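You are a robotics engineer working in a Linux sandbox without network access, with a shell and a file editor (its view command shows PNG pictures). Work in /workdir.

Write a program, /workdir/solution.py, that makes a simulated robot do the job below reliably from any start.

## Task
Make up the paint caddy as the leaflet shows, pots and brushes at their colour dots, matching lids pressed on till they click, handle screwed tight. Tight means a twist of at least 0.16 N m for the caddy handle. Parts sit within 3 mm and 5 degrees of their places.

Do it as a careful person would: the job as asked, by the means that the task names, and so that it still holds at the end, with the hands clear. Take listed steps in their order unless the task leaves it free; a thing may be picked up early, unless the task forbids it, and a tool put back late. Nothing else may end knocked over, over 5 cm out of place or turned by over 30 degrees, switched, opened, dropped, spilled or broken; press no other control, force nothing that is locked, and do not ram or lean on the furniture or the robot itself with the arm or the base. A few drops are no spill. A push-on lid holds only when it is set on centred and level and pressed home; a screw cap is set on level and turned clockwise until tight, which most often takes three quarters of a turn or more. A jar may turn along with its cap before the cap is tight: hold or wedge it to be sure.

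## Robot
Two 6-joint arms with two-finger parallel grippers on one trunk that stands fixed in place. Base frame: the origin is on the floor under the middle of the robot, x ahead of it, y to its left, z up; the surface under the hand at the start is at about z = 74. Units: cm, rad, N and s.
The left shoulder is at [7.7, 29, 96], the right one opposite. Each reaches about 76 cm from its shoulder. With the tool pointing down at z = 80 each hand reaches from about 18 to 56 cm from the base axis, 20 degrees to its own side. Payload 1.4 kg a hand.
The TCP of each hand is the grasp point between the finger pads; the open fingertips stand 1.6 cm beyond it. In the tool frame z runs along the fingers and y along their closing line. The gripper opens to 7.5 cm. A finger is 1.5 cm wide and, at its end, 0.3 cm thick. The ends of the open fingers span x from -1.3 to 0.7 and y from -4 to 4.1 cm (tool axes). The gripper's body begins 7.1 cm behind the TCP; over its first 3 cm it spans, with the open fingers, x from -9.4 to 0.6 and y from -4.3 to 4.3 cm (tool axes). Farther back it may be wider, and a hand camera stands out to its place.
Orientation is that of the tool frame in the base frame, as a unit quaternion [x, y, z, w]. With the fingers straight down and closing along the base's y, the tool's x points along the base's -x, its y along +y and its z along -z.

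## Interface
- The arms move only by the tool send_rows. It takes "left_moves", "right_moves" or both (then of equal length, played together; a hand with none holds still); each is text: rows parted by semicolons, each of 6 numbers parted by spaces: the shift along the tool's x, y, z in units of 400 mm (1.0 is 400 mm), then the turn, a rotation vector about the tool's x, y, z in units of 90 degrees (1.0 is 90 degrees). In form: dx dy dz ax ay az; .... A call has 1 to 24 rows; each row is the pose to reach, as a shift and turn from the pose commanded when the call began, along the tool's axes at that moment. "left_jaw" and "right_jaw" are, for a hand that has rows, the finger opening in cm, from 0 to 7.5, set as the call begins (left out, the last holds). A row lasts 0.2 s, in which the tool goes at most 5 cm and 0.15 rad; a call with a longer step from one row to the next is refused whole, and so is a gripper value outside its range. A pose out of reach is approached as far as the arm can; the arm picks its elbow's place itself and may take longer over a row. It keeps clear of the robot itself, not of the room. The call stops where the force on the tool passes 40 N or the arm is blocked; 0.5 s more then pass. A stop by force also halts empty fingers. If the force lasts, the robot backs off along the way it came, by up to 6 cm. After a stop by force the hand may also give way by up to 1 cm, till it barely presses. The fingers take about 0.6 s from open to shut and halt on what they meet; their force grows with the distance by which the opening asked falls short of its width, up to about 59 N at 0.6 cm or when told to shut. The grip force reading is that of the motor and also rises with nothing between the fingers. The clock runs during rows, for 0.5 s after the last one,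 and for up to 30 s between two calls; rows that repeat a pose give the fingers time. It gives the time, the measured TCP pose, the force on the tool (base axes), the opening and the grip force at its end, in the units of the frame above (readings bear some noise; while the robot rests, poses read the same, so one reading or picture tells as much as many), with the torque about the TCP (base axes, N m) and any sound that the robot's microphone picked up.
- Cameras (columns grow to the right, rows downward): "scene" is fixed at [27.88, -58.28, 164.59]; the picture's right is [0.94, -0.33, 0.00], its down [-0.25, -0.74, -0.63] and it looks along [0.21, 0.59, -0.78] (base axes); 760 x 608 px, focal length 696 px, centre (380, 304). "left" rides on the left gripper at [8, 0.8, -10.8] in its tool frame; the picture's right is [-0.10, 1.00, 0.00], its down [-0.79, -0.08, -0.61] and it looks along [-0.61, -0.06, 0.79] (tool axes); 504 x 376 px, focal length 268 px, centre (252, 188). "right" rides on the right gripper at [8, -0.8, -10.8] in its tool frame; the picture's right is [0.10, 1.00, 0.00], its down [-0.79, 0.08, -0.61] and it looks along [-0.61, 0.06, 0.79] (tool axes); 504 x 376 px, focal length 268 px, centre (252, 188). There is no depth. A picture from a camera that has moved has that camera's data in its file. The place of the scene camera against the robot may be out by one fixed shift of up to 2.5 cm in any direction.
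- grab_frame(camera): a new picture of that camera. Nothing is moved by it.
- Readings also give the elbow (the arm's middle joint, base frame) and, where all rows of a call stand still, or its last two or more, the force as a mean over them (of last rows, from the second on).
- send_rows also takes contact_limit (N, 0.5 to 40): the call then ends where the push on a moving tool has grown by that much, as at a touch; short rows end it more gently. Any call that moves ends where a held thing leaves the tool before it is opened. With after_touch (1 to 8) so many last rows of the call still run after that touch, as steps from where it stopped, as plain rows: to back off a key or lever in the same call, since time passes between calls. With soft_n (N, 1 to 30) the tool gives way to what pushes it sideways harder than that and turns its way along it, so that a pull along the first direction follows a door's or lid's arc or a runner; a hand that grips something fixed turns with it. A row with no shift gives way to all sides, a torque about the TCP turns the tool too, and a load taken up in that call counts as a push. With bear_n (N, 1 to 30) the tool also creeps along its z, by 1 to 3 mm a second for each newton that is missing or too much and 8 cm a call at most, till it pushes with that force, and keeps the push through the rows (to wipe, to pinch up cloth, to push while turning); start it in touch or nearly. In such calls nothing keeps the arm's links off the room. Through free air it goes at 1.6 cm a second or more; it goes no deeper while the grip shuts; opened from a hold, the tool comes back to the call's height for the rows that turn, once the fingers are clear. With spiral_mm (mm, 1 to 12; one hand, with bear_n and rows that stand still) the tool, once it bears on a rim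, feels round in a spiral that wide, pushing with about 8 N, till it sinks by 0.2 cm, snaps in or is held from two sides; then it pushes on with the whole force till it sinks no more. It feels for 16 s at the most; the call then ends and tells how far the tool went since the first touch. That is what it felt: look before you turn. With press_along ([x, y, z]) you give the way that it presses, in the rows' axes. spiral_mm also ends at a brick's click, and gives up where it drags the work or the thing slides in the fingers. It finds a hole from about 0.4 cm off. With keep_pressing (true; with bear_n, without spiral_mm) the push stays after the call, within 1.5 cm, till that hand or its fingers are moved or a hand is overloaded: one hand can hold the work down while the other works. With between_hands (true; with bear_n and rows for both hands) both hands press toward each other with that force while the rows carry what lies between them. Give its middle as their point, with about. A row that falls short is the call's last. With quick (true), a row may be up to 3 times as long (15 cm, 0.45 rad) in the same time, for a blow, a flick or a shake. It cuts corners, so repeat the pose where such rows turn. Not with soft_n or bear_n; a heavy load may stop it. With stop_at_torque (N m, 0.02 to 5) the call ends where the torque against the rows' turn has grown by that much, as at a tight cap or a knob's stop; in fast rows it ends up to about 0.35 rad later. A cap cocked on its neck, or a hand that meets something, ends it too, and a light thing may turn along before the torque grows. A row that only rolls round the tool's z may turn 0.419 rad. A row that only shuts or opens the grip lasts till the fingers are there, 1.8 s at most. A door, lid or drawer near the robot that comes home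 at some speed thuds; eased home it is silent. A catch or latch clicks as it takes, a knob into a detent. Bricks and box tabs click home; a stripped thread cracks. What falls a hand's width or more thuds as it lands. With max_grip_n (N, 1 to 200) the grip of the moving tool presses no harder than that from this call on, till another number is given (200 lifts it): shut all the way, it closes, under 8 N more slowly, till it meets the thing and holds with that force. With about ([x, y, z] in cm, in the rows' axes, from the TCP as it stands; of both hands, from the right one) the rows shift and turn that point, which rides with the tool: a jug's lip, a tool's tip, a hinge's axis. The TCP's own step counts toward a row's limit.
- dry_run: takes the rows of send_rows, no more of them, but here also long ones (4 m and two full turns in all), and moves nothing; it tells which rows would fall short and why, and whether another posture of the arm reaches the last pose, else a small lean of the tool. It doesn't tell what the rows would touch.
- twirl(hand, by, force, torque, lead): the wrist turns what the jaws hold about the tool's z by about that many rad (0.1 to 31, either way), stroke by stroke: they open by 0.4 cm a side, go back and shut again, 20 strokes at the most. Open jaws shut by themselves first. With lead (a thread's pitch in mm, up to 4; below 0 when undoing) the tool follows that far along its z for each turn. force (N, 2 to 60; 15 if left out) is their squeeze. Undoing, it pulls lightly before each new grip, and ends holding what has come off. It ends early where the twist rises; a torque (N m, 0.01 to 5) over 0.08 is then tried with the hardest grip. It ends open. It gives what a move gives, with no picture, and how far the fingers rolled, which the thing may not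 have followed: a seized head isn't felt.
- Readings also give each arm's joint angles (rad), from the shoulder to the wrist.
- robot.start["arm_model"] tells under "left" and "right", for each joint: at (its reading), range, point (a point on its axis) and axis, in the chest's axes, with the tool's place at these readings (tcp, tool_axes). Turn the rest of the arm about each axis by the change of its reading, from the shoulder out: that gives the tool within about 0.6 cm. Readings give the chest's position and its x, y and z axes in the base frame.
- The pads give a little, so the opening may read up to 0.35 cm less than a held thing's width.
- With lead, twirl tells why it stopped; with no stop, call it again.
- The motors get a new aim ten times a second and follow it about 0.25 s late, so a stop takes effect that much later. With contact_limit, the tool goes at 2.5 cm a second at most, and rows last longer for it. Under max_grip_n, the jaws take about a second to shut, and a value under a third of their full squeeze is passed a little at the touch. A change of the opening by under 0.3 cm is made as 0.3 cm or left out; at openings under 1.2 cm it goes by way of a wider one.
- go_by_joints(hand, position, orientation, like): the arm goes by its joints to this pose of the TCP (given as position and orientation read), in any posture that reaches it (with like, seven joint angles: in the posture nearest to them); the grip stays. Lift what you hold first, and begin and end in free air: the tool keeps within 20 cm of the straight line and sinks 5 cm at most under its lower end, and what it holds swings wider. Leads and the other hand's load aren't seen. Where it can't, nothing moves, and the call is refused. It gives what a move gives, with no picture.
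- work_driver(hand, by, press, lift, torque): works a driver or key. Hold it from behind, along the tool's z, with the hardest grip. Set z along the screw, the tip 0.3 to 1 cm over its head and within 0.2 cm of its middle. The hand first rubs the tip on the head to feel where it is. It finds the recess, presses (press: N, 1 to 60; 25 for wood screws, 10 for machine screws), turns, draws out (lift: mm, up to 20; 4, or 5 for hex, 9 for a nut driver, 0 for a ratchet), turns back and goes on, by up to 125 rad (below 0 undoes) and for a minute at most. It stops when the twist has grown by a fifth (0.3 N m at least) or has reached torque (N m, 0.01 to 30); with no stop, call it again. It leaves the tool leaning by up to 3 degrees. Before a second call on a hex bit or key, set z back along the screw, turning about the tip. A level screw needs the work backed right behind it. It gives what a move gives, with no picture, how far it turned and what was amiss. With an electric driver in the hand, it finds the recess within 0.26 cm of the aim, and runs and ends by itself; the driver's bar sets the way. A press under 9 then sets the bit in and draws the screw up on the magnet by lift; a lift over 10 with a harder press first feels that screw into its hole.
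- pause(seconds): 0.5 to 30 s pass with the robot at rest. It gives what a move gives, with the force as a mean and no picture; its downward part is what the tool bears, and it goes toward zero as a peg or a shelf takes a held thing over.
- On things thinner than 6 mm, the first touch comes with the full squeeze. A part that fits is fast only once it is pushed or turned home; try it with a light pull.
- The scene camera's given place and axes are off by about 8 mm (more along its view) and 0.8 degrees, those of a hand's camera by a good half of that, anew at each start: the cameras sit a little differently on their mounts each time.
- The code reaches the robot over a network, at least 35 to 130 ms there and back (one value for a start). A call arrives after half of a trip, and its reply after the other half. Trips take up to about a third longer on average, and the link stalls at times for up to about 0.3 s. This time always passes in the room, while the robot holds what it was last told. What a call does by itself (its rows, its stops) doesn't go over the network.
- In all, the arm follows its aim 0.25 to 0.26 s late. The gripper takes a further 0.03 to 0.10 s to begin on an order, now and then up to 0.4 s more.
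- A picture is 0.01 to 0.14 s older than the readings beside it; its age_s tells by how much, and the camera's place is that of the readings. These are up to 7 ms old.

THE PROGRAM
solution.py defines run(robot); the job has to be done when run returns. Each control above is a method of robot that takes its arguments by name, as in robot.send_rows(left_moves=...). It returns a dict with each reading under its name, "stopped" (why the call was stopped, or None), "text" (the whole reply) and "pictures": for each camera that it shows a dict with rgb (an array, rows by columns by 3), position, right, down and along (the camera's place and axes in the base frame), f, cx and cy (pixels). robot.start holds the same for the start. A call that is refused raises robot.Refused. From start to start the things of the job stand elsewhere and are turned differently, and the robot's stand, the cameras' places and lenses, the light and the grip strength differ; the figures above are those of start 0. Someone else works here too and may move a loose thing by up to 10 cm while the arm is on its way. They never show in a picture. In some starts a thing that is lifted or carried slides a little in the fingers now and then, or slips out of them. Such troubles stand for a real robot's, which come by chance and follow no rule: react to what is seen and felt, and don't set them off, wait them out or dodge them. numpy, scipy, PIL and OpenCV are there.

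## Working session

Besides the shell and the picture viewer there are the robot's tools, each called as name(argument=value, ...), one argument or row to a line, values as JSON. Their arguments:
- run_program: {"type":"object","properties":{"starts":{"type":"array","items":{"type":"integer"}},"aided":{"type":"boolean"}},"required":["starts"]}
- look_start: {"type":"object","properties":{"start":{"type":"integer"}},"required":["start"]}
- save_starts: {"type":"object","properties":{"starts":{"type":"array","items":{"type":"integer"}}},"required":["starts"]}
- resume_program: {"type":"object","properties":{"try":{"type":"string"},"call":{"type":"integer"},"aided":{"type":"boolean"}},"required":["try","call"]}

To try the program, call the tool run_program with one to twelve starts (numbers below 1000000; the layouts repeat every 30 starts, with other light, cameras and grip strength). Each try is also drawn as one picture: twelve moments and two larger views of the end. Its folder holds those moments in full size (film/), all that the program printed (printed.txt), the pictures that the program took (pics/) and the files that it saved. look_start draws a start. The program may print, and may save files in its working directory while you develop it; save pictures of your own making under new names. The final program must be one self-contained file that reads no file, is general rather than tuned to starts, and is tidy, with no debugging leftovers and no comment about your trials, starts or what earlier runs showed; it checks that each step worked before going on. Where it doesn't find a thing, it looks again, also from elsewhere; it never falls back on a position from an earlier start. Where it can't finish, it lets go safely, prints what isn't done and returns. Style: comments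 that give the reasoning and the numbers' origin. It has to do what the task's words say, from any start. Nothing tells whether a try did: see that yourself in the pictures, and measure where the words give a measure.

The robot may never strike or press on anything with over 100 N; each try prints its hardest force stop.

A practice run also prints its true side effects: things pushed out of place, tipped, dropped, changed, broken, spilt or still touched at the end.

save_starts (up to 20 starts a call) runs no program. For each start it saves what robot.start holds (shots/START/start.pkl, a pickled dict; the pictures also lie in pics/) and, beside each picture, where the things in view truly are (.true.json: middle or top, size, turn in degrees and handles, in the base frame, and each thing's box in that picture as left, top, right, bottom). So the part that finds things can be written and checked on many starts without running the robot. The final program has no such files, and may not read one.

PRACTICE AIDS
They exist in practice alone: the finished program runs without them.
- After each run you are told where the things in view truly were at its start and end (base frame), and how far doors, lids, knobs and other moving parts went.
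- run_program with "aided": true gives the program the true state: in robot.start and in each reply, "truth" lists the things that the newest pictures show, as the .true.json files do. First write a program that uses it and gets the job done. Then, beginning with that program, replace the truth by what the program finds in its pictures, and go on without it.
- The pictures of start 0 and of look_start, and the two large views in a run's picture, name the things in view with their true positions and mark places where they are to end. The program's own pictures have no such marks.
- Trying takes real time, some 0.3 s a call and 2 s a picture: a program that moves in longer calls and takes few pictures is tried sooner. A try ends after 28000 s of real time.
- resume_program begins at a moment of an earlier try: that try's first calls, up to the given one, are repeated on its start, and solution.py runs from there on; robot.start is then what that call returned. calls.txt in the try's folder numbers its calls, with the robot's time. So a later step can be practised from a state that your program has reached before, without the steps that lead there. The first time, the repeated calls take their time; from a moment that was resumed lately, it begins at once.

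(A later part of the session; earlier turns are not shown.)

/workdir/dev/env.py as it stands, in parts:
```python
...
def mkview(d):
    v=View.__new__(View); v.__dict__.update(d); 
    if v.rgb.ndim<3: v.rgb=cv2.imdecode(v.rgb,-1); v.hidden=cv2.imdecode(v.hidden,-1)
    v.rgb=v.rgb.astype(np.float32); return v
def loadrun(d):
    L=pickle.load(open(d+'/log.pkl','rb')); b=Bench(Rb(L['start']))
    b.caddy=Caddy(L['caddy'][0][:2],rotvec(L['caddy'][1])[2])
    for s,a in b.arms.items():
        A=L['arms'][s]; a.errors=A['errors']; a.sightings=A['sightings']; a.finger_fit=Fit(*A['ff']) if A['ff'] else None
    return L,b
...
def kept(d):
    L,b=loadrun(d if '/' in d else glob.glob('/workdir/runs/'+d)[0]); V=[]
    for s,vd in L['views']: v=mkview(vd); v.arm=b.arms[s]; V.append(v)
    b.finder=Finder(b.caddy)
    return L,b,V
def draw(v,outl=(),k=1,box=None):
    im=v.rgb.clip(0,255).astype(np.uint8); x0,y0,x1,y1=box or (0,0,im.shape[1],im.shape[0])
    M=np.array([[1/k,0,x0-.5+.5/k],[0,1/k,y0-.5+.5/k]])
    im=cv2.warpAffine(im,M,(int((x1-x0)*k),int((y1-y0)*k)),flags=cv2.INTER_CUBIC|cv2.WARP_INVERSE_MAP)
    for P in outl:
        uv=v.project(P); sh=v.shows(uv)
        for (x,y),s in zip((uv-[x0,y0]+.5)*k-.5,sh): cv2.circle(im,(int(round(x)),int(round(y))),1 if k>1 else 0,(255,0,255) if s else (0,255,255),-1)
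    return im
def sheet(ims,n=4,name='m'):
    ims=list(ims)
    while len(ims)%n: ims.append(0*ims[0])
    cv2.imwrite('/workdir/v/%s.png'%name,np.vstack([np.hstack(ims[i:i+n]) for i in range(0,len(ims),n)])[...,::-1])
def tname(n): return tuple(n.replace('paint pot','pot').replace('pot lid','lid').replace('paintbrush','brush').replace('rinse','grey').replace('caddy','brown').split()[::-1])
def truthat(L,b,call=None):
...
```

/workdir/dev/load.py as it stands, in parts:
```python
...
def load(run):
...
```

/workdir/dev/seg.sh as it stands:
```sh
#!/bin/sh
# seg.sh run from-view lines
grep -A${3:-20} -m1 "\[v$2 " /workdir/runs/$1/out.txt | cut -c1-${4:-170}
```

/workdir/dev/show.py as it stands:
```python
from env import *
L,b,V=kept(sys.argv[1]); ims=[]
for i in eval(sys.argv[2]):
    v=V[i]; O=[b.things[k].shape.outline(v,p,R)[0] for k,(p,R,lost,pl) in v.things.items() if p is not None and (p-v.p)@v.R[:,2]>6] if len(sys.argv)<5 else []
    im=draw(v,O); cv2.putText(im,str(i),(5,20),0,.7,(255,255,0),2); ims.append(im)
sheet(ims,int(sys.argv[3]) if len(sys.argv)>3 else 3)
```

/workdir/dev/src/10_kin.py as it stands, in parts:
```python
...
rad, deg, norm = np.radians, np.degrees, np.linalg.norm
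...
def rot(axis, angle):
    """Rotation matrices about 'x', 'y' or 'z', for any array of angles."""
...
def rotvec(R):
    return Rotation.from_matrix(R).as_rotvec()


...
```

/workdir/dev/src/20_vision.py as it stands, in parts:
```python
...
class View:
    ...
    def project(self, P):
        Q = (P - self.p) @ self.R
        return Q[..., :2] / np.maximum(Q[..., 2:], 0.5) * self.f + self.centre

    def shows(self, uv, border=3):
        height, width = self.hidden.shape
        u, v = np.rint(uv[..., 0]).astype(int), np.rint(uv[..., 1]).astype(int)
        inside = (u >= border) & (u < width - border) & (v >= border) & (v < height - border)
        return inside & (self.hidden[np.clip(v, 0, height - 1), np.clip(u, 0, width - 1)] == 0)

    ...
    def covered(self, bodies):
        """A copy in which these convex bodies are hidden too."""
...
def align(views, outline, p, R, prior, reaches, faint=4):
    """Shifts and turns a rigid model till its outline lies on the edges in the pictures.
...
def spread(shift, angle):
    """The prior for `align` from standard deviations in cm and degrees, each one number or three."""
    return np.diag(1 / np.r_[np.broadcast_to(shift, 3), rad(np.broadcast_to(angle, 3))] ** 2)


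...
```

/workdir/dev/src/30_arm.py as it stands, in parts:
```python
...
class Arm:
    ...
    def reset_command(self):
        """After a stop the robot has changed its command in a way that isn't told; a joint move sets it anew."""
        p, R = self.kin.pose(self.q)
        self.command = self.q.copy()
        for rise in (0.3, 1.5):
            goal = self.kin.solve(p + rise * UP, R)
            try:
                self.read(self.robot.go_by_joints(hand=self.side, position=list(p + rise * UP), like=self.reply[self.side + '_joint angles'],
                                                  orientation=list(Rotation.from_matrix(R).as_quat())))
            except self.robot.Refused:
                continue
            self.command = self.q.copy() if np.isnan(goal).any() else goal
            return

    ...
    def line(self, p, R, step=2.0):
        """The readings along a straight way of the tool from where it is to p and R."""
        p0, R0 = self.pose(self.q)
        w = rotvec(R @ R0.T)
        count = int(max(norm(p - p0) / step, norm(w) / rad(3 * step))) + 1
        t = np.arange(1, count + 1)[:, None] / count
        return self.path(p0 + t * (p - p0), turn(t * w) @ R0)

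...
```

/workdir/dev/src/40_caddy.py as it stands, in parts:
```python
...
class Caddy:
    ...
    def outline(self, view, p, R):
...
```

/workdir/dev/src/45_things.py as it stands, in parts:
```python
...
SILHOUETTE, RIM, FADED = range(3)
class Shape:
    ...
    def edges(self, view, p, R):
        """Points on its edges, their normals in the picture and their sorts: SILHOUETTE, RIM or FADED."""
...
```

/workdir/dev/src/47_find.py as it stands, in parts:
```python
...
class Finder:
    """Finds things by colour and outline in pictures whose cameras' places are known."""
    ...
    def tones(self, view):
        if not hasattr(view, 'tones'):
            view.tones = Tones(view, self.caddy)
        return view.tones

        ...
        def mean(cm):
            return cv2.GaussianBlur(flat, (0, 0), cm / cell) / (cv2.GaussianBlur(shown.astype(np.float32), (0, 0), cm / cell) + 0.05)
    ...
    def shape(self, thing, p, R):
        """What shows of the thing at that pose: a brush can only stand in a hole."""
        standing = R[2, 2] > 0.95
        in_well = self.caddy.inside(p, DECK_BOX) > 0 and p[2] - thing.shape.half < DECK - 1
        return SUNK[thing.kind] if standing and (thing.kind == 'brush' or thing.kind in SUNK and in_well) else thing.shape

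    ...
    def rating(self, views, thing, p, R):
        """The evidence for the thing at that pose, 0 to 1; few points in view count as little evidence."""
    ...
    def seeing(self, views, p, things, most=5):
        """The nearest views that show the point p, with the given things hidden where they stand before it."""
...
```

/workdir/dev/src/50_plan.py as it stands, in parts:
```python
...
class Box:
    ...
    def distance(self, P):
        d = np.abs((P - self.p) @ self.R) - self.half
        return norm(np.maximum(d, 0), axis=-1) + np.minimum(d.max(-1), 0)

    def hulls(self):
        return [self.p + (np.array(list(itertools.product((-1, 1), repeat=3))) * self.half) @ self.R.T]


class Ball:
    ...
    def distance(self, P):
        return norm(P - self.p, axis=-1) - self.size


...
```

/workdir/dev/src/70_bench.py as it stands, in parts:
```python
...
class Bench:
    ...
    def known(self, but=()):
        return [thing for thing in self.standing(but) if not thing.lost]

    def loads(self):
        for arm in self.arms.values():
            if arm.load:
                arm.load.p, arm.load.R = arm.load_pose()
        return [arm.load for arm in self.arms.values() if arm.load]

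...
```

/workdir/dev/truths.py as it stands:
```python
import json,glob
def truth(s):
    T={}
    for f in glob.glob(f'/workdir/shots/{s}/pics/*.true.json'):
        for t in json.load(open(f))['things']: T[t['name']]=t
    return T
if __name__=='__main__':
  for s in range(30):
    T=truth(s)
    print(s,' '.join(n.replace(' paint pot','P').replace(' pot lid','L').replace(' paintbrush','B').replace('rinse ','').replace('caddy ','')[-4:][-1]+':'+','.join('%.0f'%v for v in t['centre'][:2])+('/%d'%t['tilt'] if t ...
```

```bash
cd /workdir/dev; cat > /tmp/a.py <<'E'
from env import *
L,b,V=kept('019_start120')
for i in (664,665,666,667,668,669,670,671,672):
    l=L['log'][i]; print(i,l['call'],{k:(v if 'moves' not in k else v.count(';')+1) for k,v in l['kw'].items()}); print('   ',l['r']['text'][:700].replace('\n',' | '))
E
cp /tmp/a.py t50.py; python t50.py; sed -n 660,680p ../runs/019_start120/calls.txt | cut -c1-200
```

```text
664 send_rows {'right_jaw': 5.7, 'right_moves': 24}
    clock: 1129.3 | left_position: [29.93, 45.98, 101.28] | left_orientation: [-0.302, 0.952, 0.015, 0.045] | left_force: [1.9, 0.3, -3.0] | left_moment: [-0.02, -0.1, -0.07] | left_finger_gap: 4.19 | left_gripper_force: 0.0 | left_joint angles: [-0.59, 0.148, 0.0, 1.524, 1.375, 1.576, 0.024] | left_elbow: [10.9, 33.3, 122.1] | right_position: [37.47, -12.07, 87.91] | right_orientation: [-0.542, 0.831, -0.116, -0.046] | right_force: [-5.6, -4.4, 0.2] | right_moment: [0.0, 0.12, -0.1] | right_finger_gap: 5.71 | right_gripper_force: 0.0 | right_joint angles: [0.674, 0.651, 0.0, 1.422, 1.183, 1.792, -0.469] | right_elbow: [20.11, -18.8, 117.01] | right joints allow a turn about the tool's z of: [2.618, -1.571] | chest position: [-0.0
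665 send_rows {'right_jaw': 5.7, 'right_moves': 14}
    clock: 1132.0 | left_position: [29.94, 46.0, 101.32] | left_orientation: [-0.302, 0.952, 0.015, 0.045] | left_force: [1.5, 0.4, -1.9] | left_moment: [0.02, -0.1, -0.05] | left_finger_gap: 4.19 | left_gripper_force: 0.0 | left_joint angles: [-0.59, 0.147, 0.0, 1.524, 1.375, 1.576, 0.024] | left_elbow: [10.9, 33.3, 122.1] | right_position: [25.9, 2.72, 81.31] | right_orientation: [0.817, -0.544, 0.183, 0.054] | right_force: [-2.4, -6.0, 2.5] | right_moment: [-0.06, 0.1, -0.06] | right_finger_gap: 5.71 | right_gripper_force: 0.1 | right_joint angles: [1.236, 0.878, 0.0, 1.361, 1.107, 1.899, -0.698] | right_elbow: [13.3, -8.88, 112.91] | right hand out of reach, approached as far as the arm can: row 11 (row 11: the arm would mee
666 pause {'seconds': 1}
    clock: 1133.6 | left_position: [29.93, 46.03, 101.33] | left_orientation: [-0.302, 0.952, 0.016, 0.046] | left_force: [1.0, 0.0, -1.8] | left_mean force: [1.52, 0.47, -2.13] | left_moment: [0.0, -0.12, -0.04] | left_finger_gap: 4.19 | left_gripper_force: 0.1 | left_joint angles: [-0.59, 0.147, 0.0, 1.522, 1.375, 1.576, 0.024] | left_elbow: [10.9, 33.3, 122.1] | right_position: [25.92, 2.72, 81.29] | right_orientation: [0.818, -0.542, 0.184, 0.054] | right_force: [-2.6, -4.7, 1.3] | right_mean force: [-2.02, -5.79, 1.46] | right_moment: [-0.04, 0.07, -0.04] | right_finger_gap: 5.71 | right_gripper_force: 0.1 | right_joint angles: [1.236, 0.88, 0.0, 1.361, 1.107, 1.901, -0.7] | right_elbow: [13.3, -8.91, 112.81] | chest position: 
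667 pause {'seconds': 1}
    clock: 1135.2 | left_position: [29.93, 46.04, 101.35] | left_orientation: [-0.302, 0.952, 0.016, 0.046] | left_force: [1.8, -0.1, -1.5] | left_mean force: [1.5, 0.56, -2.15] | left_moment: [0.0, -0.09, -0.07] | left_finger_gap: 4.19 | left_gripper_force: 0.0 | left_joint angles: [-0.592, 0.147, 0.0, 1.522, 1.375, 1.576, 0.024] | left_elbow: [10.9, 33.3, 122.1] | right_position: [25.92, 2.73, 81.28] | right_orientation: [0.818, -0.542, 0.184, 0.054] | right_force: [-2.5, -6.4, 2.0] | right_mean force: [-1.61, -5.56, 1.52] | right_moment: [-0.04, 0.08, -0.05] | right_finger_gap: 5.71 | right_gripper_force: 0.1 | right_joint angles: [1.236, 0.88, 0.0, 1.361, 1.107, 1.901, -0.7] | right_elbow: [13.3, -8.91, 112.81] | chest position:
668 send_rows {'right_jaw': 5.7, 'right_moves': 6}
    clock: 1136.4 | left_position: [29.93, 46.05, 101.36] | left_orientation: [-0.303, 0.952, 0.016, 0.047] | left_force: [0.7, -0.6, -1.8] | left_moment: [-0.02, -0.11, -0.07] | left_finger_gap: 4.19 | left_gripper_force: 0.1 | left_joint angles: [-0.592, 0.147, 0.0, 1.522, 1.375, 1.576, 0.024] | left_elbow: [10.9, 33.3, 122.1] | right_position: [25.95, 2.73, 81.3] | right_orientation: [0.818, -0.542, 0.186, 0.054] | right_force: [-0.9, -4.9, 1.9] | right_moment: [-0.04, 0.08, -0.09] | right_finger_gap: 5.71 | right_gripper_force: 0.1 | right_joint angles: [1.237, 0.88, 0.0, 1.36, 1.107, 1.904, -0.7] | right_elbow: [13.3, -8.91, 112.81] | right hand out of reach, approached as far as the arm can: row 1 (row 1: the arm would mee
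669 pause {'seconds': 1}
    clock: 1138.0 | left_position: [29.93, 46.06, 101.38] | left_orientation: [-0.303, 0.952, 0.016, 0.047] | left_force: [2.4, 1.4, -2.4] | left_mean force: [1.53, 0.54, -1.92] | left_moment: [0.02, -0.11, -0.09] | left_finger_gap: 4.19 | left_gripper_force: 0.1 | left_joint angles: [-0.592, 0.147, 0.0, 1.522, 1.375, 1.576, 0.024] | left_elbow: [10.81, 33.3, 122.1] | right_position: [25.96, 2.76, 81.29] | right_orientation: [0.818, -0.542, 0.186, 0.054] | right_force: [-1.9, -5.2, 2.3] | right_mean force: [-1.63, -4.74, 1.81] | right_moment: [-0.04, 0.08, -0.05] | right_finger_gap: 5.71 | right_gripper_force: 0.1 | right_joint angles: [1.237, 0.88, 0.0, 1.36, 1.107, 1.904, -0.7] | right_elbow: [13.3, -8.91, 112.81] | chest position
670 pause {'seconds': 1}
    clock: 1139.5 | left_position: [29.93, 46.04, 101.39] | left_orientation: [-0.303, 0.952, 0.016, 0.047] | left_force: [2.2, 0.8, -1.9] | left_mean force: [1.71, 0.66, -1.87] | left_moment: [0.01, -0.12, -0.06] | left_finger_gap: 4.19 | left_gripper_force: 0.0 | left_joint angles: [-0.592, 0.145, 0.0, 1.522, 1.375, 1.576, 0.024] | left_elbow: [10.8, 33.19, 122.09] | right_position: [25.96, 2.76, 81.29] | right_orientation: [0.818, -0.542, 0.186, 0.053] | right_force: [-1.8, -3.9, 1.2] | right_mean force: [-1.76, -4.46, 1.77] | right_moment: [-0.06, 0.11, -0.03] | right_finger_gap: 5.71 | right_gripper_force: 0.0 | right_joint angles: [1.237, 0.88, 0.0, 1.36, 1.107, 1.904, -0.7] | right_elbow: [13.3, -8.91, 112.81] | chest positio
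671 send_rows {'right_jaw': 5.7, 'right_moves': 6}
    clock: 1140.8 | left_position: [29.93, 46.05, 101.4] | left_orientation: [-0.303, 0.952, 0.016, 0.048] | left_force: [2.7, 1.2, -2.4] | left_moment: [0.02, -0.1, -0.07] | left_finger_gap: 4.19 | left_gripper_force: 0.0 | left_joint angles: [-0.592, 0.145, 0.0, 1.52, 1.375, 1.576, 0.024] | left_elbow: [10.8, 33.19, 122.09] | right_position: [25.97, 2.77, 81.28] | right_orientation: [0.818, -0.542, 0.186, 0.053] | right_force: [-1.5, -3.8, 1.7] | right_moment: [-0.04, 0.1, -0.06] | right_finger_gap: 5.71 | right_gripper_force: 0.1 | right_joint angles: [1.237, 0.881, 0.0, 1.36, 1.107, 1.904, -0.7] | right_elbow: [13.3, -8.91, 112.81] | right hand out of reach, approached as far as the arm can: row 1 (row 1: the arm would meet 
672 pause {'seconds': 1}
    clock: 1142.4 | left_position: [29.93, 46.06, 101.42] | left_orientation: [-0.303, 0.952, 0.016, 0.048] | left_force: [1.7, 0.5, -1.7] | left_mean force: [1.43, 0.57, -1.7] | left_moment: [-0.01, -0.06, -0.06] | left_finger_gap: 4.19 | left_gripper_force: 0.0 | left_joint angles: [-0.592, 0.145, 0.0, 1.52, 1.375, 1.576, 0.024] | left_elbow: [10.8, 33.19, 122.09] | right_position: [25.97, 2.78, 81.27] | right_orientation: [0.818, -0.542, 0.186, 0.053] | right_force: [-1.5, -4.6, 0.9] | right_mean force: [-1.29, -4.15, 2.01] | right_moment: [-0.06, 0.09, -0.1] | right_finger_gap: 5.71 | right_gripper_force: 0.1 | right_joint angles: [1.237, 0.881, 0.0, 1.36, 1.107, 1.904, -0.7] | right_elbow: [13.3, -8.91, 112.81] | chest position
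660 1114.6 s send_rows
661 1115.6 s send_rows
662 1116.5 s send_rows
663 1118.5 s send_rows
664 1123.9 s send_rows
665 1129.3 s send_rows
666 1132.0 s send_rows
667 1133.6 s pause
668 1135.2 s pause
669 1136.4 s send_rows
670 1138.0 s pause
671 1139.5 s pause
672 1140.8 s send_rows
673 1142.4 s pause
674 1144.0 s pause
675 1145.2 s send_rows
676 1146.8 s pause
677 1148.4 s pause
678 1149.6 s send_rows
679 1151.2 s pause
680 1152.7 s pause
```

```bash
cd /workdir/dev; python show.py 019_start125 "(105,108,109)" 3
```

```text
(no output)
```

```bash
cd /workdir/dev; cat > t50.py <<'E'
from env import *
L,b,V=kept('019_start120')
for i in (665,668):
    l=L['log'][i]; t=l['r']['text']; print(t[t.index('right hand out'):][:500])
print([ (i,l['call']) for i,l in enumerate(L['log']) if l['call']=='go_by_joints'])
print(b.caddy.p, deg(rotvec(b.caddy.R)))
for s,a in b.arms.items(): print(s,a.errors[24:29],deg(a.errors[:6]),a.kin.base)
for t in L['start']['truth']: print(t['name'],t['centre'])
E
python t50.py; grep -h "would meet" ../runs/*/printed.txt | head -3; grep -l "handle plan" ../runs/019*/out.txt | head -0; grep "handle" ../runs/019_start120/out.txt | head -5
```

```text
right hand out of reach, approached as far as the arm can: row 11 (row 11: the arm would meet the robot's body; short by 0.9 cm and 0.035 rad)
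right joints allow a turn about the tool's z of: [2.793, 0.0]
chest position: [-0.01, 0.0, 95.99]
chest axes: [[1.0, 0.0, 0.0], [0.0, 1.0, 0.0], [0.0, 0.0, 1.0]]
right hand out of reach, approached as far as the arm can: row 1 (row 1: the arm would meet the robot's body; short by 1.0 cm and 0.052 rad)
right joints allow a turn about the tool's z of: [2.793, 0.0]
chest position: [-0.01, 0.0, 95.99]
chest axes: [[1.0, 0.0, 0.0], [0.0, 1.0, 0.0], [0.0, 0.0, 1.0]]
[(690, 'go_by_joints'), (694, 'go_by_joints'), (698, 'go_by_joints')]
[55.32 14.49 78.4 ] [0.  0.  0.4]
left [ 1.62  1.25  0.07  0.   -0.02] [ 0.59 -0.03  0.62  1.67  1.28 -3.  ] [ 5.99 30.   95.99]
right [ 2.8   0.71 -0.1  -0.   -0.01] [ 0.09  0.51 -0.89  4.97 -1.06 -3.18] [  5.99 -30.    95.99]
white paint pot [50.2, 37.4, 77.0]
yellow paint pot [33.0, 27.7, 76.1]
red paint pot [46.6, 51.7, 77.0]
blue paint pot [55.9, 28.6, 77.0]
green paint pot [27.5, 39.2, 76.1]
black paint pot [53.5, 48.0, 77.0]
orange paintbrush [61.2, -16.0, 83.3]
purple paintbrush [61.2, -12.0, 83.3]
teal paintbrush [61.2, -20.0, 83.3]
rinse beaker [68.0, -13.8, 78.2]
white pot lid [42.9, -23.3, 75.2]
yellow pot lid [54.2, -12.0, 75.4]
red pot lid [49.8, -34.0, 75.4]
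blue pot lid [54.2, -28.0, 75.4]
green pot lid [33.1, -15.9, 74.5]
black pot lid [54.2, -20.0, 75.4]
  found brown handle 0.87 [ 8.62 18.7  -2.16] [-0.93  0.36  0.07]
brown handle plan 8.4 left -60 330 (array([30., -3., 75.]), array([-0.5 ,  0.86,  0.06]))
brown handle plan 4.3 right 60 120 True
brown handle plan 4.6 right 60 120 True
brown handle plan 4.4 right 60 120 True
```

View /workdir/v/m.png

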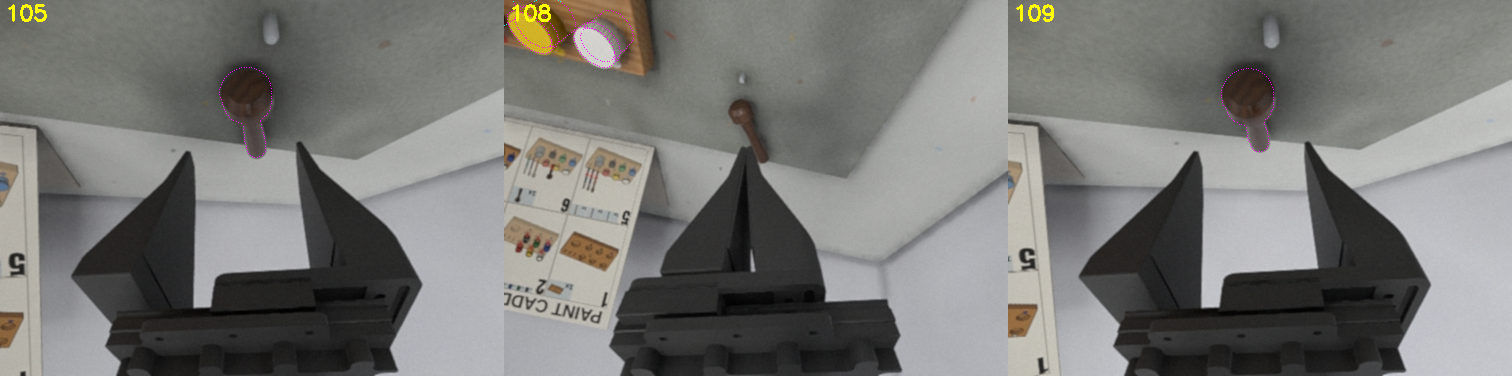

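```bash
cd /workdir/dev; cat truths.py; cat > t51.py <<'E'
from env import *
for st in range(30):
    T=truth(st); off=T['orange paintbrush']['centre'][1]; t=T.get('caddy handle')
    print(st,'off',off,T['orange paintbrush']['centre'][0], t and (t['centre'],t['yaw'],t['tilt']))
E
python t51.py; python - <<'E'
import json,glob
print(json.load(open(glob.glob('/workdir/shots/0/pics/*scene*true.json')[0])))
E
```

```text
import json,glob
def truth(s):
    T={}
    for f in glob.glob(f'/workdir/shots/{s}/pics/*.true.json'):
        for t in json.load(open(f))['things']: T[t['name']]=t
    return T
if __name__=='__main__':
  for s in range(30):
    T=truth(s)
    print(s,' '.join(n.replace(' paint pot','P').replace(' pot lid','L').replace(' paintbrush','B').replace('rinse ','').replace('caddy ','')[-4:][-1]+':'+','.join('%.0f'%v for v in t['centre'][:2])+('/%d'%t['tilt'] if t['tilt'] else '')+('@%d'%t['yaw'] if 'handle' in n or t['tilt']>60 else '') for n,t in sorted(T.items(),key=lambda a:a[0].split()[-1]) if 'brush' not in n or 'orange' in n))
0 off -16.0 61.2 None
1 off -16.0 61.2 None
2 off -21.0 61.2 None
3 off -16.0 61.2 None
4 off -26.0 61.2 None
5 off -21.0 61.2 None
6 off -16.0 61.2 None
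7 off -11.0 61.2 None
8 off -16.0 61.2 None
9 off -16.0 61.2 None
10 off -11.0 61.2 None
11 off -26.0 61.2 None
12 off -11.0 61.2 None
13 off -16.0 61.2 None
14 off -16.0 61.2 None
15 off -26.0 61.2 None
16 off -26.0 61.2 None
17 off -16.0 61.2 None
18 off -16.0 61.2 None
19 off -16.0 61.2 None
20 off -16.0 61.2 ([62.3, 41.1, 76.2], 8.0, 86)
21 off -16.0 61.2 ([61.3, 39.5, 76.2], -129.0, 86)
22 off -21.0 61.2 None
23 off -16.0 61.2 None
24 off -16.0 61.2 None
25 off -11.0 61.2 None
26 off -16.0 61.2 None
27 off -16.0 61.2 None
28 off -21.0 61.2 ([67.6, 30.9, 76.2], -127.0, 86)
29 off -6.0 61.2 None
{'time_s': 0.0, 'things': [{'name': 'white paint pot', 'centre': [50.2, 37.4, 77.0], 'size': [3.6, 3.6, 4.2], 'yaw': -49.0, 'tilt': 0, 'foot_top_z': [74.9, 79.1], 'box': [315, 190, 335, 219]}, {'name': 'yellow paint pot', 'centre': [33.0, 27.7, 76.1], 'size': [3.6, 3.6, 4.2], 'yaw': -119.0, 'tilt': 0, 'foot_top_z': [74.0, 78.2], 'box': [236, 257, 258, 281]}, {'name': 'red paint pot', 'centre': [46.6, 51.7, 77.0], 'size': [3.6, 3.6, 4.2], 'yaw': 37.0, 'tilt': 0, 'foot_top_z': [74.9, 79.1], 'box': [277, 152, 297, 173]}, {'name': 'blue paint pot', 'centre': [55.9, 28.6, 77.0], 'size': [3.6, 3.6, 4.2], 'yaw': -81.0, 'tilt': 0, 'foot_top_z': [74.9, 79.1], 'box': [359, 214, 379, 243]}, {'name': 'green paint pot', 'centre': [27.5, 39.2, 76.1], 'size': [3.6, 3.6, 4.2], 'yaw': -1.0, 'tilt': 0, 'foot_top_z': [74.0, 78.2], 'box': [192, 215, 215, 244]}, {'name': 'black paint pot', 'centre': [53.5, 48.0, 77.0], 'size': [3.6, 3.6, 4.2], 'yaw': 158.0, 'tilt': 0, 'foot_top_z': [74.9, 79.1], 'box': [316, 153, 335, 180]}, {'name': 'orange paintbrush', 'centre': [61.2, -16.0, 83.3], 'size': [1.6, 0.9, 16.8], 'yaw': -90.0, 'tilt': 0, 'foot_top_z': [74.9, 91.7], 'box': [501, 364, 522, 425]}, {'name':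 'purple paintbrush', 'centre': [61.2, -12.0, 83.3], 'size': [1.1, 0.9, 16.8], 'yaw': -90.0, 'tilt': 0, 'foot_top_z': [74.9, 91.7], 'box': [489, 341, 508, 402]}, {'name': 'teal paintbrush', 'centre': [61.2, -20.0, 83.3], 'size': [0.9, 0.9, 16.8], 'yaw': -90.0, 'tilt': 0, 'foot_top_z': [74.9, 91.7], 'box': [513, 391, 536, 449]}, {'name': 'rinse beaker', 'centre': [68.0, -13.8, 78.2], 'size': [5.0, 5.0, 6.6], 'yaw': 75.0, 'tilt': 0, 'foot_top_z': [74.9, 81.5], 'box': [520, 368, 562, 421]}, {'name': 'white pot lid', 'centre': [42.9, -23.3, 75.2], 'size': [4.0, 4.0, 1.1], 'yaw': -19.0, 'tilt': 21, 'foot_top_z': [73.8, 76.6], 'box': [387, 501, 417, 529]}, {'name': 'yellow pot lid', 'centre': [54.2, -12.0, 75.4], 'size': [4.0, 4.0, 1.1], 'yaw': -90.0, 'tilt': 0, 'foot_top_z': [74.9, 76.0], 'box': [433, 408, 461, 435]}, {'name': 'red pot lid', 'centre': [49.8, -34.0, 75.4], 'size': [4.0, 4.0, 1.1], 'yaw': -170.0, 'tilt': 0, 'foot_top_z': [74.9, 76.0], 'box': [466, 559, 499, 593]}, {'name': 'blue pot lid', 'centre': [54.2, -28.0, 75.4], 'size': [4.0, 4.0, 1.1], 'yaw': -90.0, 'tilt': 0, 'foot_top_z': [74.9, 76.0], 'box': [478, 506, 509, 537]}, {'name': 'green pot lid', 'centre': [33.1, -15.9, 74.5], 'size': [4.0, 4.0, 1.1], 'yaw': -22.0, 'tilt': 0, 'foot_top_z': [74.0, 75.1], 'box': [302, 478, 331, 508]}, {'name': 'black pot lid', 'centre': [54.2, -20.0, 75.4], 'size': [4.0, 4.0, 1.1], 'yaw': -90.0, 'tilt': 0, 'foot_top_z': [74.9, 76.0], 'box': [455, 455, 484, 484]}]}
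```

```bash
cd /workdir/dev; ls /workdir/runs | tr '\n' ' '; cat t32.py; df -h /workdir | tail -1; cat > t52.py <<'E'
from env import *
for d in sorted(glob.glob('/workdir/runs/01[1-9]*')):
    try:
        L=pickle.load(open(d+'/log.pkl','rb'))
    except Exception as e: continue
    T={}
    for r in [L['start']]+[l['r'] for l in L['log'][:90]]:
        for t in r.get('truth') or []:
            if 'block' not in t['name']: T[tname(t['name'])]=dict(t)
    t=T.get(('handle','brown')); st=int(d.split('start')[1])
    if t: print(st%30,st,T['brush','orange']['centre'][1],t['centre'],t['yaw'],t['tilt'])
E
python t52.py | sort -n
```

```text
002_start1 004_start0 005_start0 005_start2 006_start0 007_start0 008_start0 008_start1 009_start0 009_start2 010_start10 010_start13 010_start20 010_start22 010_start23 010_start25 010_start27 010_start28 010_start29 010_start3 010_start4 010_start8 011_start0 011_start1 012_start0 013_start0 014_start0 015_start0 015_start1 015_start21 015_start6 016_start30 016_start32 016_start33 016_start34 016_start35 016_start38 016_start39 016_start40 016_start41 016_start42 016_start44 016_start50 017_start100 017_start101 017_start102 017_start103 017_start104 017_start105 017_start106 017_start107 017_start108 017_start109 018_start101 018_start102 018_start103 018_start104 018_start105 018_start108 018_start109 019_start120 019_start121 019_start122 019_start123 019_start124 019_start125 019_start126 019_start127 019_start128 019_start129 from env import *
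from multiprocessing import Pool
def one(d):
    L,b,V=kept(d); T=truthat(L,b)
    for v in V: v.arm.locate(v)
    t0=time.time(); things=list(b.things.values())
    miss=b.finder.assign(V,things,b.caddy.at((-9,-4)),65,[])
    out=[d.split('_')[-1]+' %.0fs'%(time.time()-t0)]; rs=[]
    for k,th in b.things.items():
        t=T.get(k)
        if th.p is None: out.append('MISS '+th.name); continue
        rs.append('%.2f'%th.rating)
        if not t: out.append('(%s %s %.0f r%.2f)'%(th.name,b.caddy.local(th.p).round(0),deg(np.arccos(th.R[2,2])),th.rating)); continue
        e=norm(th.p-t['p']); tl=deg(np.arccos(th.R[2,2]))
        if e>.5 or abs(tl-t['tilt'])>8: out.append('%s e%.1f tilt %.0f/%d r%.2f'%(th.name,e,tl,t['tilt'],th.rating))
    return ' | '.join(out)+'\n     '+' '.join(rs)
if __name__=='__main__':
    cv2.setNumThreads(1)
    with Pool(2) as p:
        for r in p.imap(one,sorted(glob.glob('/workdir/runs/'+sys.argv[1]))): print(r)
/dev/vda        252G  4.8G   77G   6% /
0 120 -16.0 [63.2, 32.1, 76.2] -22.0 86
0 30 -16.0 [63.2, 32.1, 76.2] -22.0 86
1 1 -15.9 [61.0, 42.4, 76.2] -41.0 86
4 124 -26.0 [61.9, 32.9, 76.2] 129.0 86
4 34 -26.0 [61.9, 32.9, 76.2] 129.0 86
7 127 -11.0 [66.8, 39.7, 76.2] 163.0 86
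8 38 -16.0 [62.8, 39.4, 76.2] 116.0 86
10 100 -11.0 [61.1, 43.3, 76.2] -60.0 86
11 101 -26.0 [60.7, 32.5, 79.2] -143.0 87
11 101 -26.0 [61.1, 32.6, 76.2] -135.0 86
11 41 -26.0 [61.1, 32.6, 76.2] -135.0 86
12 102 -11.0 [63.7, 42.1, 76.2] 108.0 86
14 104 -16.0 [63.7, 38.7, 76.2] -7.0 86
14 44 -16.0 [63.7, 38.7, 76.2] -7.0 86
18 108 -16.0 [61.7, 34.0, 80.2] -90.0 0
18 108 -16.0 [61.7, 34.0, 80.2] -90.0 0
20 50 -16.0 [62.3, 41.1, 76.2] 8.0 86
21 21 -16.0 [54.7, 10.1, 86.9] 159.0 1
```

```bash
cd /workdir/dev; cat > t53.py <<'E'
from env import *
from multiprocessing import Pool
def edgy(F,views,thing,p,R):
    tot,cnt=0,6
    for v in views:
        P,n,sorts=F.shape(thing,p,R).edges(v,p,R); uv=v.project(P); sh=v.shows(uv)&(sorts!=FADED)
        at=np.rint(uv[sh]).astype(int); xx,xy,yy=F.tones(v).tensor[at[:,1],at[:,0]].astype(np.float32).T; n=n[sh]
        across=xx*n[:,0]**2+2*xy*n[:,0]*n[:,1]+yy*n[:,1]**2
        e=np.sqrt(np.maximum(3*across-2*(xx+yy),0)); tot+=np.sum(e/(e+.012)); cnt+=len(e)
    return tot/cnt
def one(d):
    L,b,_=None,None,None
    L,b=loadrun(d); b.finder=F=Finder(b.caddy); out=[]; rng=np.random.default_rng(0)
    for i,(s,vd) in enumerate(L['views']):
        if i<24 or vd['load']: continue
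        v=mkview(vd); T=truthat(L,b,vd['call'])
        for k,(p,R,lost,pl) in v.things.items():
            t=b.things[k]; t.p,t.R,t.lost,t.placed=p,R,lost,pl
        for k,t in b.things.items():
            if t.p is None or t.placed or k not in T or norm(T[k]['p']-t.p)>.7 or norm(t.p-v.p)>30: continue
            others=b.known([t])
            for neg in (0,1,2):
                p=t.p.copy()
                if neg:
                    p=p+rot('z',rng.uniform(0,7))[:,0]*(rng.uniform(4,9) if neg==1 else rng.uniform(1.8,3.5))
                    if min(o.distance(p) for o in others)<t.shape.radius: continue
                S=F.seeing([v],p,others)
                if not S: continue
                frac=S[0].shows(S[0].project(t.shape.outline(S[0],p,t.R)[0])).mean()
                if frac<.5: continue
                tilt, sink = (0.5, 0.15) if t.R[2, 2] > 0.999 else (5, 0.25)
                fit=align(S,F.shape(t,p,t.R).outline,p,t.R,spread((.5,.5,sink),(tilt,tilt,12)),(7,5,3,2))
                out.append((d[-12:],i,k,neg,frac,norm(t.p-v.p),fit.matched,fit.visible,F.rating(S,t,fit.p,fit.R),edgy(F,S,t,fit.p,fit.R),norm(fit.p-p)))
    return out
if __name__=='__main__':
    cv2.setNumThreads(1)
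    with Pool(2) as p: R=sum(p.map(one,sorted(glob.glob('/workdir/runs/019*'))),[])
    pickle.dump(R,open('feat.pkl','wb')); print(len(R))
E
time python t53.py
```

```text
1624
real	0m30.248s
user	0m55.433s
sys	0m1.706s
```

```bash
cd /workdir/dev; cat > t54.py <<'E'
import pickle,numpy as np,cv2
R=pickle.load(open('feat.pkl','rb'))
A=np.array([r[3:] for r in R],float); neg=A[:,0]; m=A[:,3]/(A[:,4]+5); rat=A[:,5]; ed=A[:,6]
im=np.full((520,1560,3),255,np.uint8)
for j,(x,y) in enumerate(((m,rat),(ed,rat),(m,ed))):
    for t in np.arange(0,1.01,.1):
        cv2.line(im,(int(10+520*j+500*t),10),(int(10+520*j+500*t),510),(220,220,220)); cv2.line(im,(10+520*j,int(510-500*t)),(510+520*j,int(510-500*t)),(220,220,220))
    for a,b,n in zip(x,y,neg): cv2.circle(im,(int(10+520*j+500*a),int(510-500*b)),2,[(0,150,0),(0,0,255),(255,0,0)][int(n)],-1)
cv2.imwrite('/workdir/v/m.png',im)
for r,a,b,c in zip(R,m,rat,ed):
    if r[3]==0 and b<.27: print(r[0],r[1],r[2],'frac %.2f d %.0f'%r[4:6],r[6],r[7],'rat %.2f ed %.2f'%(b,c))
E
python t54.py
```

```text
019_start120 56 ('lid', 'red') frac 1.00 d 17 27 87 rat 0.24 ed 0.50
019_start120 61 ('lid', 'black') frac 1.00 d 19 24 89 rat 0.23 ed 0.35
019_start120 61 ('lid', 'blue') frac 1.00 d 17 23 86 rat 0.20 ed 0.35
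019_start121 60 ('lid', 'blue') frac 1.00 d 18 29 85 rat 0.13 ed 0.36
019_start123 24 ('pot', 'green') frac 1.00 d 23 52 105 rat 0.27 ed 0.64
019_start123 45 ('pot', 'white') frac 0.87 d 30 67 76 rat 0.02 ed 0.63
019_start123 108 ('lid', 'blue') frac 1.00 d 18 16 88 rat 0.13 ed 0.32
019_start123 129 ('brush', 'orange') frac 0.60 d 16 76 77 rat 0.08 ed 0.86
019_start123 129 ('brush', 'purple') frac 0.64 d 16 79 84 rat 0.00 ed 0.84
019_start123 129 ('brush', 'teal') frac 0.56 d 17 72 72 rat 0.12 ed 0.87
019_start124 28 ('pot', 'white') frac 0.61 d 26 49 52 rat 0.00 ed 0.53
019_start124 51 ('lid', 'white') frac 1.00 d 18 27 87 rat 0.07 ed 0.39
019_start124 51 ('lid', 'blue') frac 1.00 d 26 14 70 rat 0.20 ed 0.40
019_start124 54 ('lid', 'blue') frac 1.00 d 26 29 72 rat 0.18 ed 0.40
019_start124 57 ('lid', 'blue') frac 1.00 d 26 23 71 rat 0.18 ed 0.41
019_start124 60 ('lid', 'black') frac 1.00 d 23 27 70 rat 0.17 ed 0.42
019_start124 60 ('lid', 'blue') frac 1.00 d 24 27 82 rat 0.21 ed 0.41
019_start124 65 ('lid', 'black') frac 1.00 d 23 23 69 rat 0.14 ed 0.39
019_start124 65 ('lid', 'blue') frac 1.00 d 24 29 81 rat 0.20 ed 0.42
019_start124 70 ('lid', 'blue') frac 1.00 d 26 27 70 rat 0.15 ed 0.37
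019_start125 31 ('pot', 'white') frac 0.66 d 25 32 61 rat 0.20 ed 0.45
019_start125 55 ('lid', 'yellow') frac 1.00 d 18 29 82 rat 0.26 ed 0.51
019_start125 55 ('lid', 'black') frac 1.00 d 23 27 81 rat 0.25 ed 0.39
019_start126 24 ('pot', 'yellow') frac 1.00 d 25 33 112 rat 0.27 ed 0.55
019_start126 27 ('lid', 'yellow') frac 1.00 d 28 24 77 rat 0.25 ed 0.35
019_start126 52 ('brush', 'teal') frac 1.00 d 20 19 95 rat 0.08 ed 0.29
019_start126 62 ('brush', 'teal') frac 0.98 d 20 16 95 rat 0.10 ed 0.34
019_start126 113 ('brush', 'purple') frac 0.58 d 24 18 21 rat 0.21 ed 0.61
019_start127 57 ('lid', 'red') frac 1.00 d 18 42 83 rat 0.21 ed 0.48
019_start127 57 ('lid', 'blue') frac 0.95 d 26 22 52 rat 0.26 ed 0.44
019_start127 58 ('lid', 'black') frac 1.00 d 26 22 64 rat 0.17 ed 0.34
019_start128 24 ('pot', 'green') frac 1.00 d 20 64 92 rat 0.25 ed 0.72
019_start128 63 ('lid', 'black') frac 1.00 d 19 17 90 rat 0.14 ed 0.26
019_start128 63 ('lid', 'blue') frac 1.00 d 17 20 89 rat 0.16 ed 0.27
019_start128 98 ('brush', 'orange') frac 0.60 d 24 23 38 rat 0.04 ed 0.57
019_start129 60 ('lid', 'black') frac 0.61 d 17 15 73 rat 0.04 ed 0.16
019_start129 60 ('lid', 'blue') frac 1.00 d 18 28 86 rat 0.20 ed 0.34
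```

View /workdir/v/m.png

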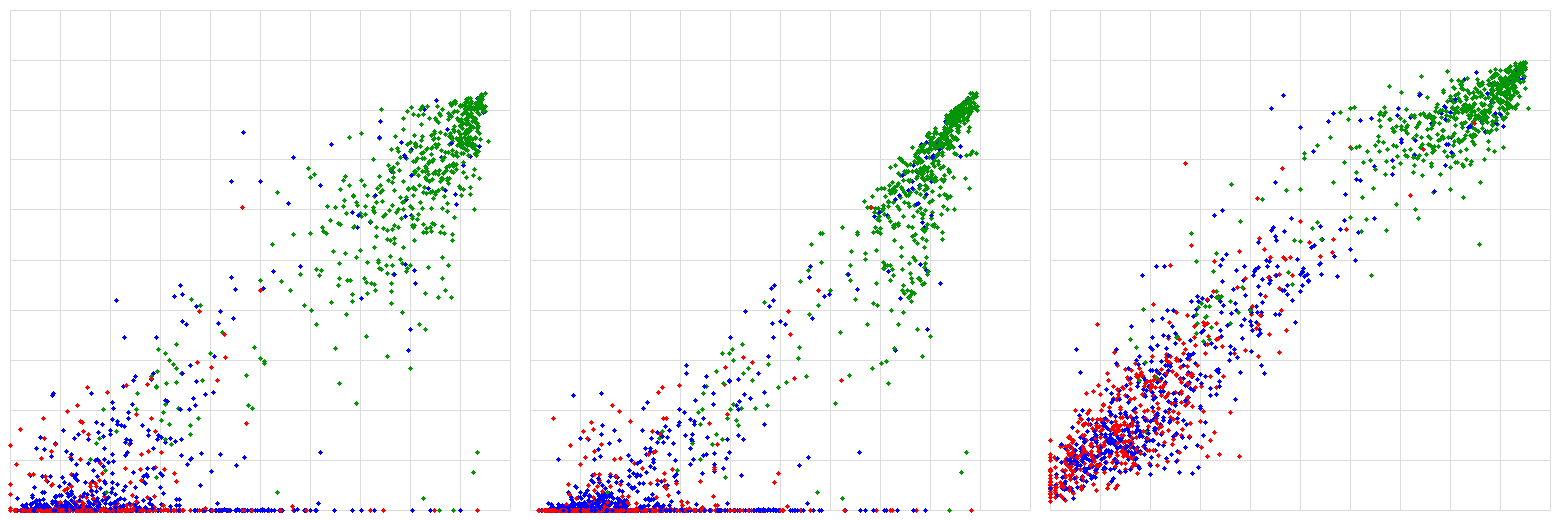

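```bash
cd /workdir/dev; cat > t55.py <<'E'
from env import *
ims=[]
for run,i in (('019_start120',61),('019_start124',51),('019_start128',63),('019_start126',52),('019_start129',60),('019_start123',129)):
    L,b=loadrun('/workdir/runs/'+run); v=mkview(L['views'][i][1])
    O=[b.things[k].shape.outline(v,p,R)[0] for k,(p,R,lost,pl) in v.things.items() if p is not None and (p-v.p)@v.R[:,2]>6]
    im=draw(v,O); cv2.putText(im,run[-3:]+' '+str(i),(5,20),0,.7,(255,255,0),2); ims.append(im); print(deg(v.state[0]).round(0),L['views'][i][0])
sheet(ims,3)
E
python t55.py
```

```text
[  3.  24. 134. -32.   3.   5.] right
[  5.  17. 147. -32.  -2.  -9.] right
[  3.  26. 131. -27.   3.   7.] right
[ 23.  31. 121. -27.  -3.   2.] right
[  4.  29. 127. -24.   4.   2.] right
[ 24.  36. 119. -49.  18.   2.] right
```

View /workdir/v/m.png

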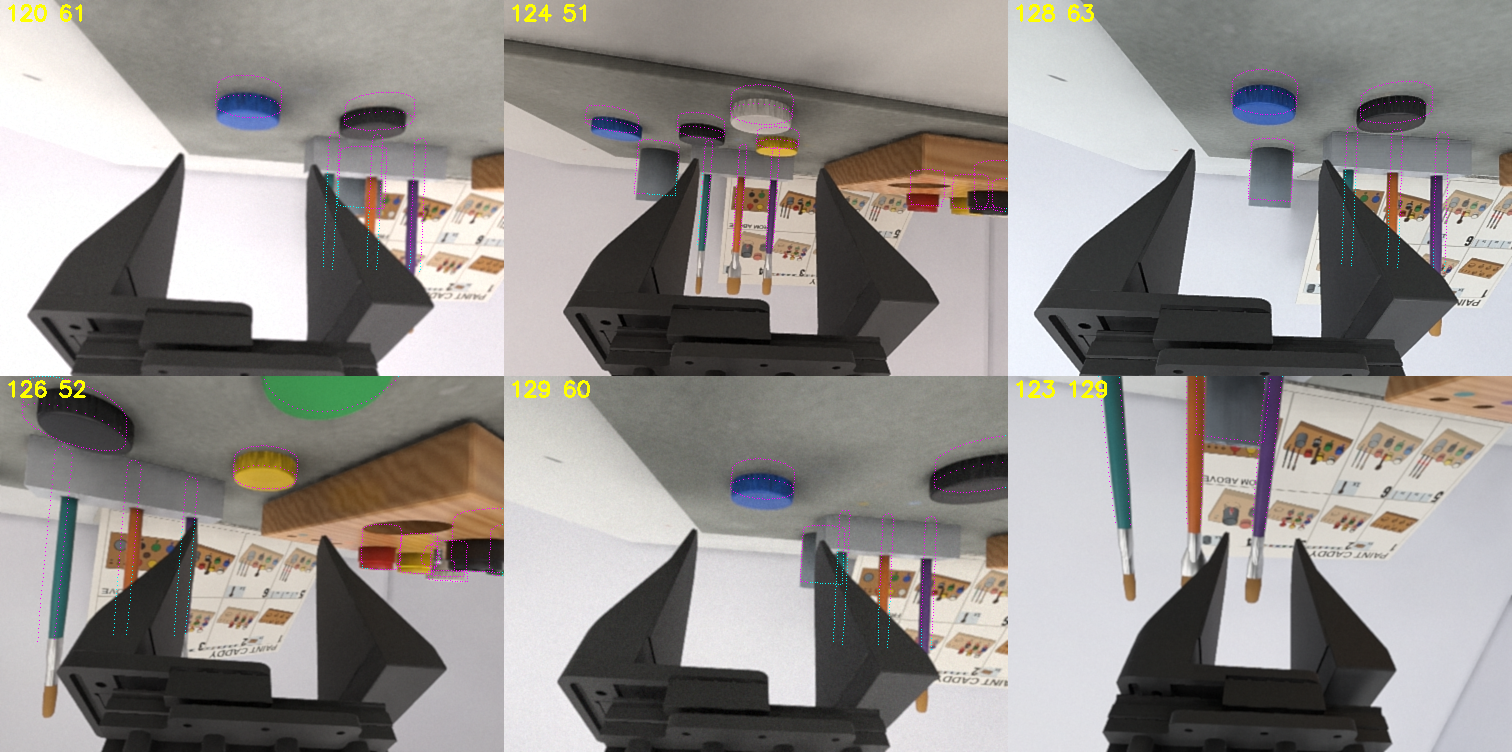

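```bash
cd /workdir/dev; ./seg.sh 019_start120 61 4; ./seg.sh 019_start124 51 8;  ./seg.sh 019_start128 63 5; cat > t56.py <<'E'
# camera pose from all things at their true places
from env import *
from multiprocessing import Pool
def one(d):
    L,b=loadrun(d); b.finder=F=Finder(b.caddy); out=[]; c=b.caddy
    for i,(s,vd) in enumerate(L['views']):
        if vd['cad'] is None or norm(vd['cad'][0]-c.p)>.8: continue
        v=mkview(vd); T=truthat(L,b,vd['call']+(200 if i<24 else 0)); arm=b.arms[s]
        if i<24: T={**T,**truthat(L,b,90)}
        items=[]; hulls=[]
        for k,(p,R,lost,pl) in (v.things if i>=24 else pickle.loads(pickle.dumps(L['views'][24][1]['things']))).items():
            t=b.things[k]; t.p,t.R=p,R
            if p is None or (vd['load'] and vd['load'][:2]==k): 
                if p is not None: hulls+=t.hulls()
                t.p=None; continue
            if k in T and norm(T[k]['p']-p)<.7 and not lost and 7<(p-v.p)@v.R[:,2]<40 and v.shows(v.project(p)) and not (pl and k[0]=='pot'): items.append((F.shape(t,p,R),T[k]['p'],R))
        v=v.covered(hulls); vc=v.covered([h for t in b.things.values() if t.p is not None for h in t.hulls()])
        def outline(view,p,R):
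            if view is vc:
                return c.outline(view,p+R@(c.p-v.p),R@c.R)
            O=[sh.outline(view,p+R@(q-v.p),R@A)[:2] for sh,q,A in items]
            return np.vstack([o[0] for o in O]),np.vstack([o[1] for o in O]),None
        views=[vc]+([v] if items else [])
        best=None
        for sh in ([0,0,0],[0,0,.6],[0,0,1.2],[0,0,-.6]):
            fit=align(views,outline,v.p+sh,np.eye(3),spread(1,2),(10,7,5,3,2,2),5)
            if best is None or fit.matched>best.matched: best=fit
            if fit.matched>.8*fit.visible: break
        if best.matched>max(100,.62*best.visible):
            # true camera pose: world moved by (p,R) about v.p
            Rc=best.R.T@v.R; pc=v.p+best.R.T@(v.p-best.p)
            out.append(dict(run=d[-12:],i=i,side=s,q=vd['state'][0],slack=vd['state'][1],pc=pc,Rc=Rc,info=best.information,p0=v.p,R0=v.R,m=best.matched,n=best.visible,load=vd['load'] and vd['load'][0],tool=vd['tool']))
    return d,out,{s:(a.kin,a.mount,a.errors,a.finger_fit) for s,a in b.arms.items()}
if __name__=='__main__':
    cv2.setNumThreads(1)
    with Pool(2) as p: R=p.map(one,sorted(glob.glob('/workdir/runs/01[79]*')))
    pickle.dump([(d,o) for d,o,_ in R],open('cams.pkl','wb')); print([len(o) for _,o,_ in R])
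E
time python t56.py
```

```text
  [v61 c331]  review black lid 0.23
  confirm 0.20 [ 0.22  0.06 -0.24] [-0.01  0.26 -3.18]
  found blue lid 0.78 [  0.56 -41.56  -2.5 ] [-0.01 -0.    1.  ]
search black lid
  [v62 c334]  [v63 c337]  found black lid 0.69 [ -0.53 -33.47  -2.92] [-0.  0.  1.]
  [v51 c259]  review yellow lid 0.28
  review black lid 0.29
  review blue lid 0.19
  confirm 0.74 [0.97 0.07 0.43] [ 0.01 -0.63 -1.09]
search blue lid
  [v52 c262]  [v53 c265]  found blue lid 0.93 [ -0.55 -41.43  -2.92] [0. 0. 1.]
white lid plan 5.1 right 50 0 True
  look right 34 92
  [v54 c268]  review black lid 0.28
  [v63 c337]  review black lid 0.13
  confirm 0.90 [0.87 0.06 0.44] [-0.07 -0.57 -3.33]
search black lid
  [v64 c340]  [v65 c343]  found black lid 0.78 [ -0.55 -33.4   -2.89] [-0.  0.  1.]
blue lid plan 5.3 right 50 0 True
  [v66 c346]  review black lid 0.42multiprocessing.pool.RemoteTraceback: 
"""
Traceback (most recent call last):
  File "/workdir/dev/t56.py", line 5, in one
    L,b=loadrun(d); b.finder=F=Finder(b.caddy); out=[]; c=b.caddy
        ~~~~~~~^^^
  File "/workdir/dev/env.py", line 13, in loadrun
    L=pickle.load(open(d+'/log.pkl','rb')); b=Bench(Rb(L['start']))
                  ~~~~^^^^^^^^^^^^^^^^^^^
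FileNotFoundError: [Errno 2] No such file or directory: '/workdir/runs/017_start103/log.pkl'
"""

The above exception was the direct cause of the following exception:

Traceback (most recent call last):
  File "/workdir/dev/t56.py", line 36, in <module>
    with Pool(2) as p: R=p.map(one,sorted(glob.glob('/workdir/runs/01[79]*')))
                         ~~~~~^^^^^^^^^^^^^^^^^^^^^^^^^^^^^^^^^^^^^^^^^^^^^^^^
FileNotFoundError: [Errno 2] No such file or directory: '/workdir/runs/017_start103/log.pkl'

real	0m43.304s
user	1m22.868s
sys	0m0.437s
```

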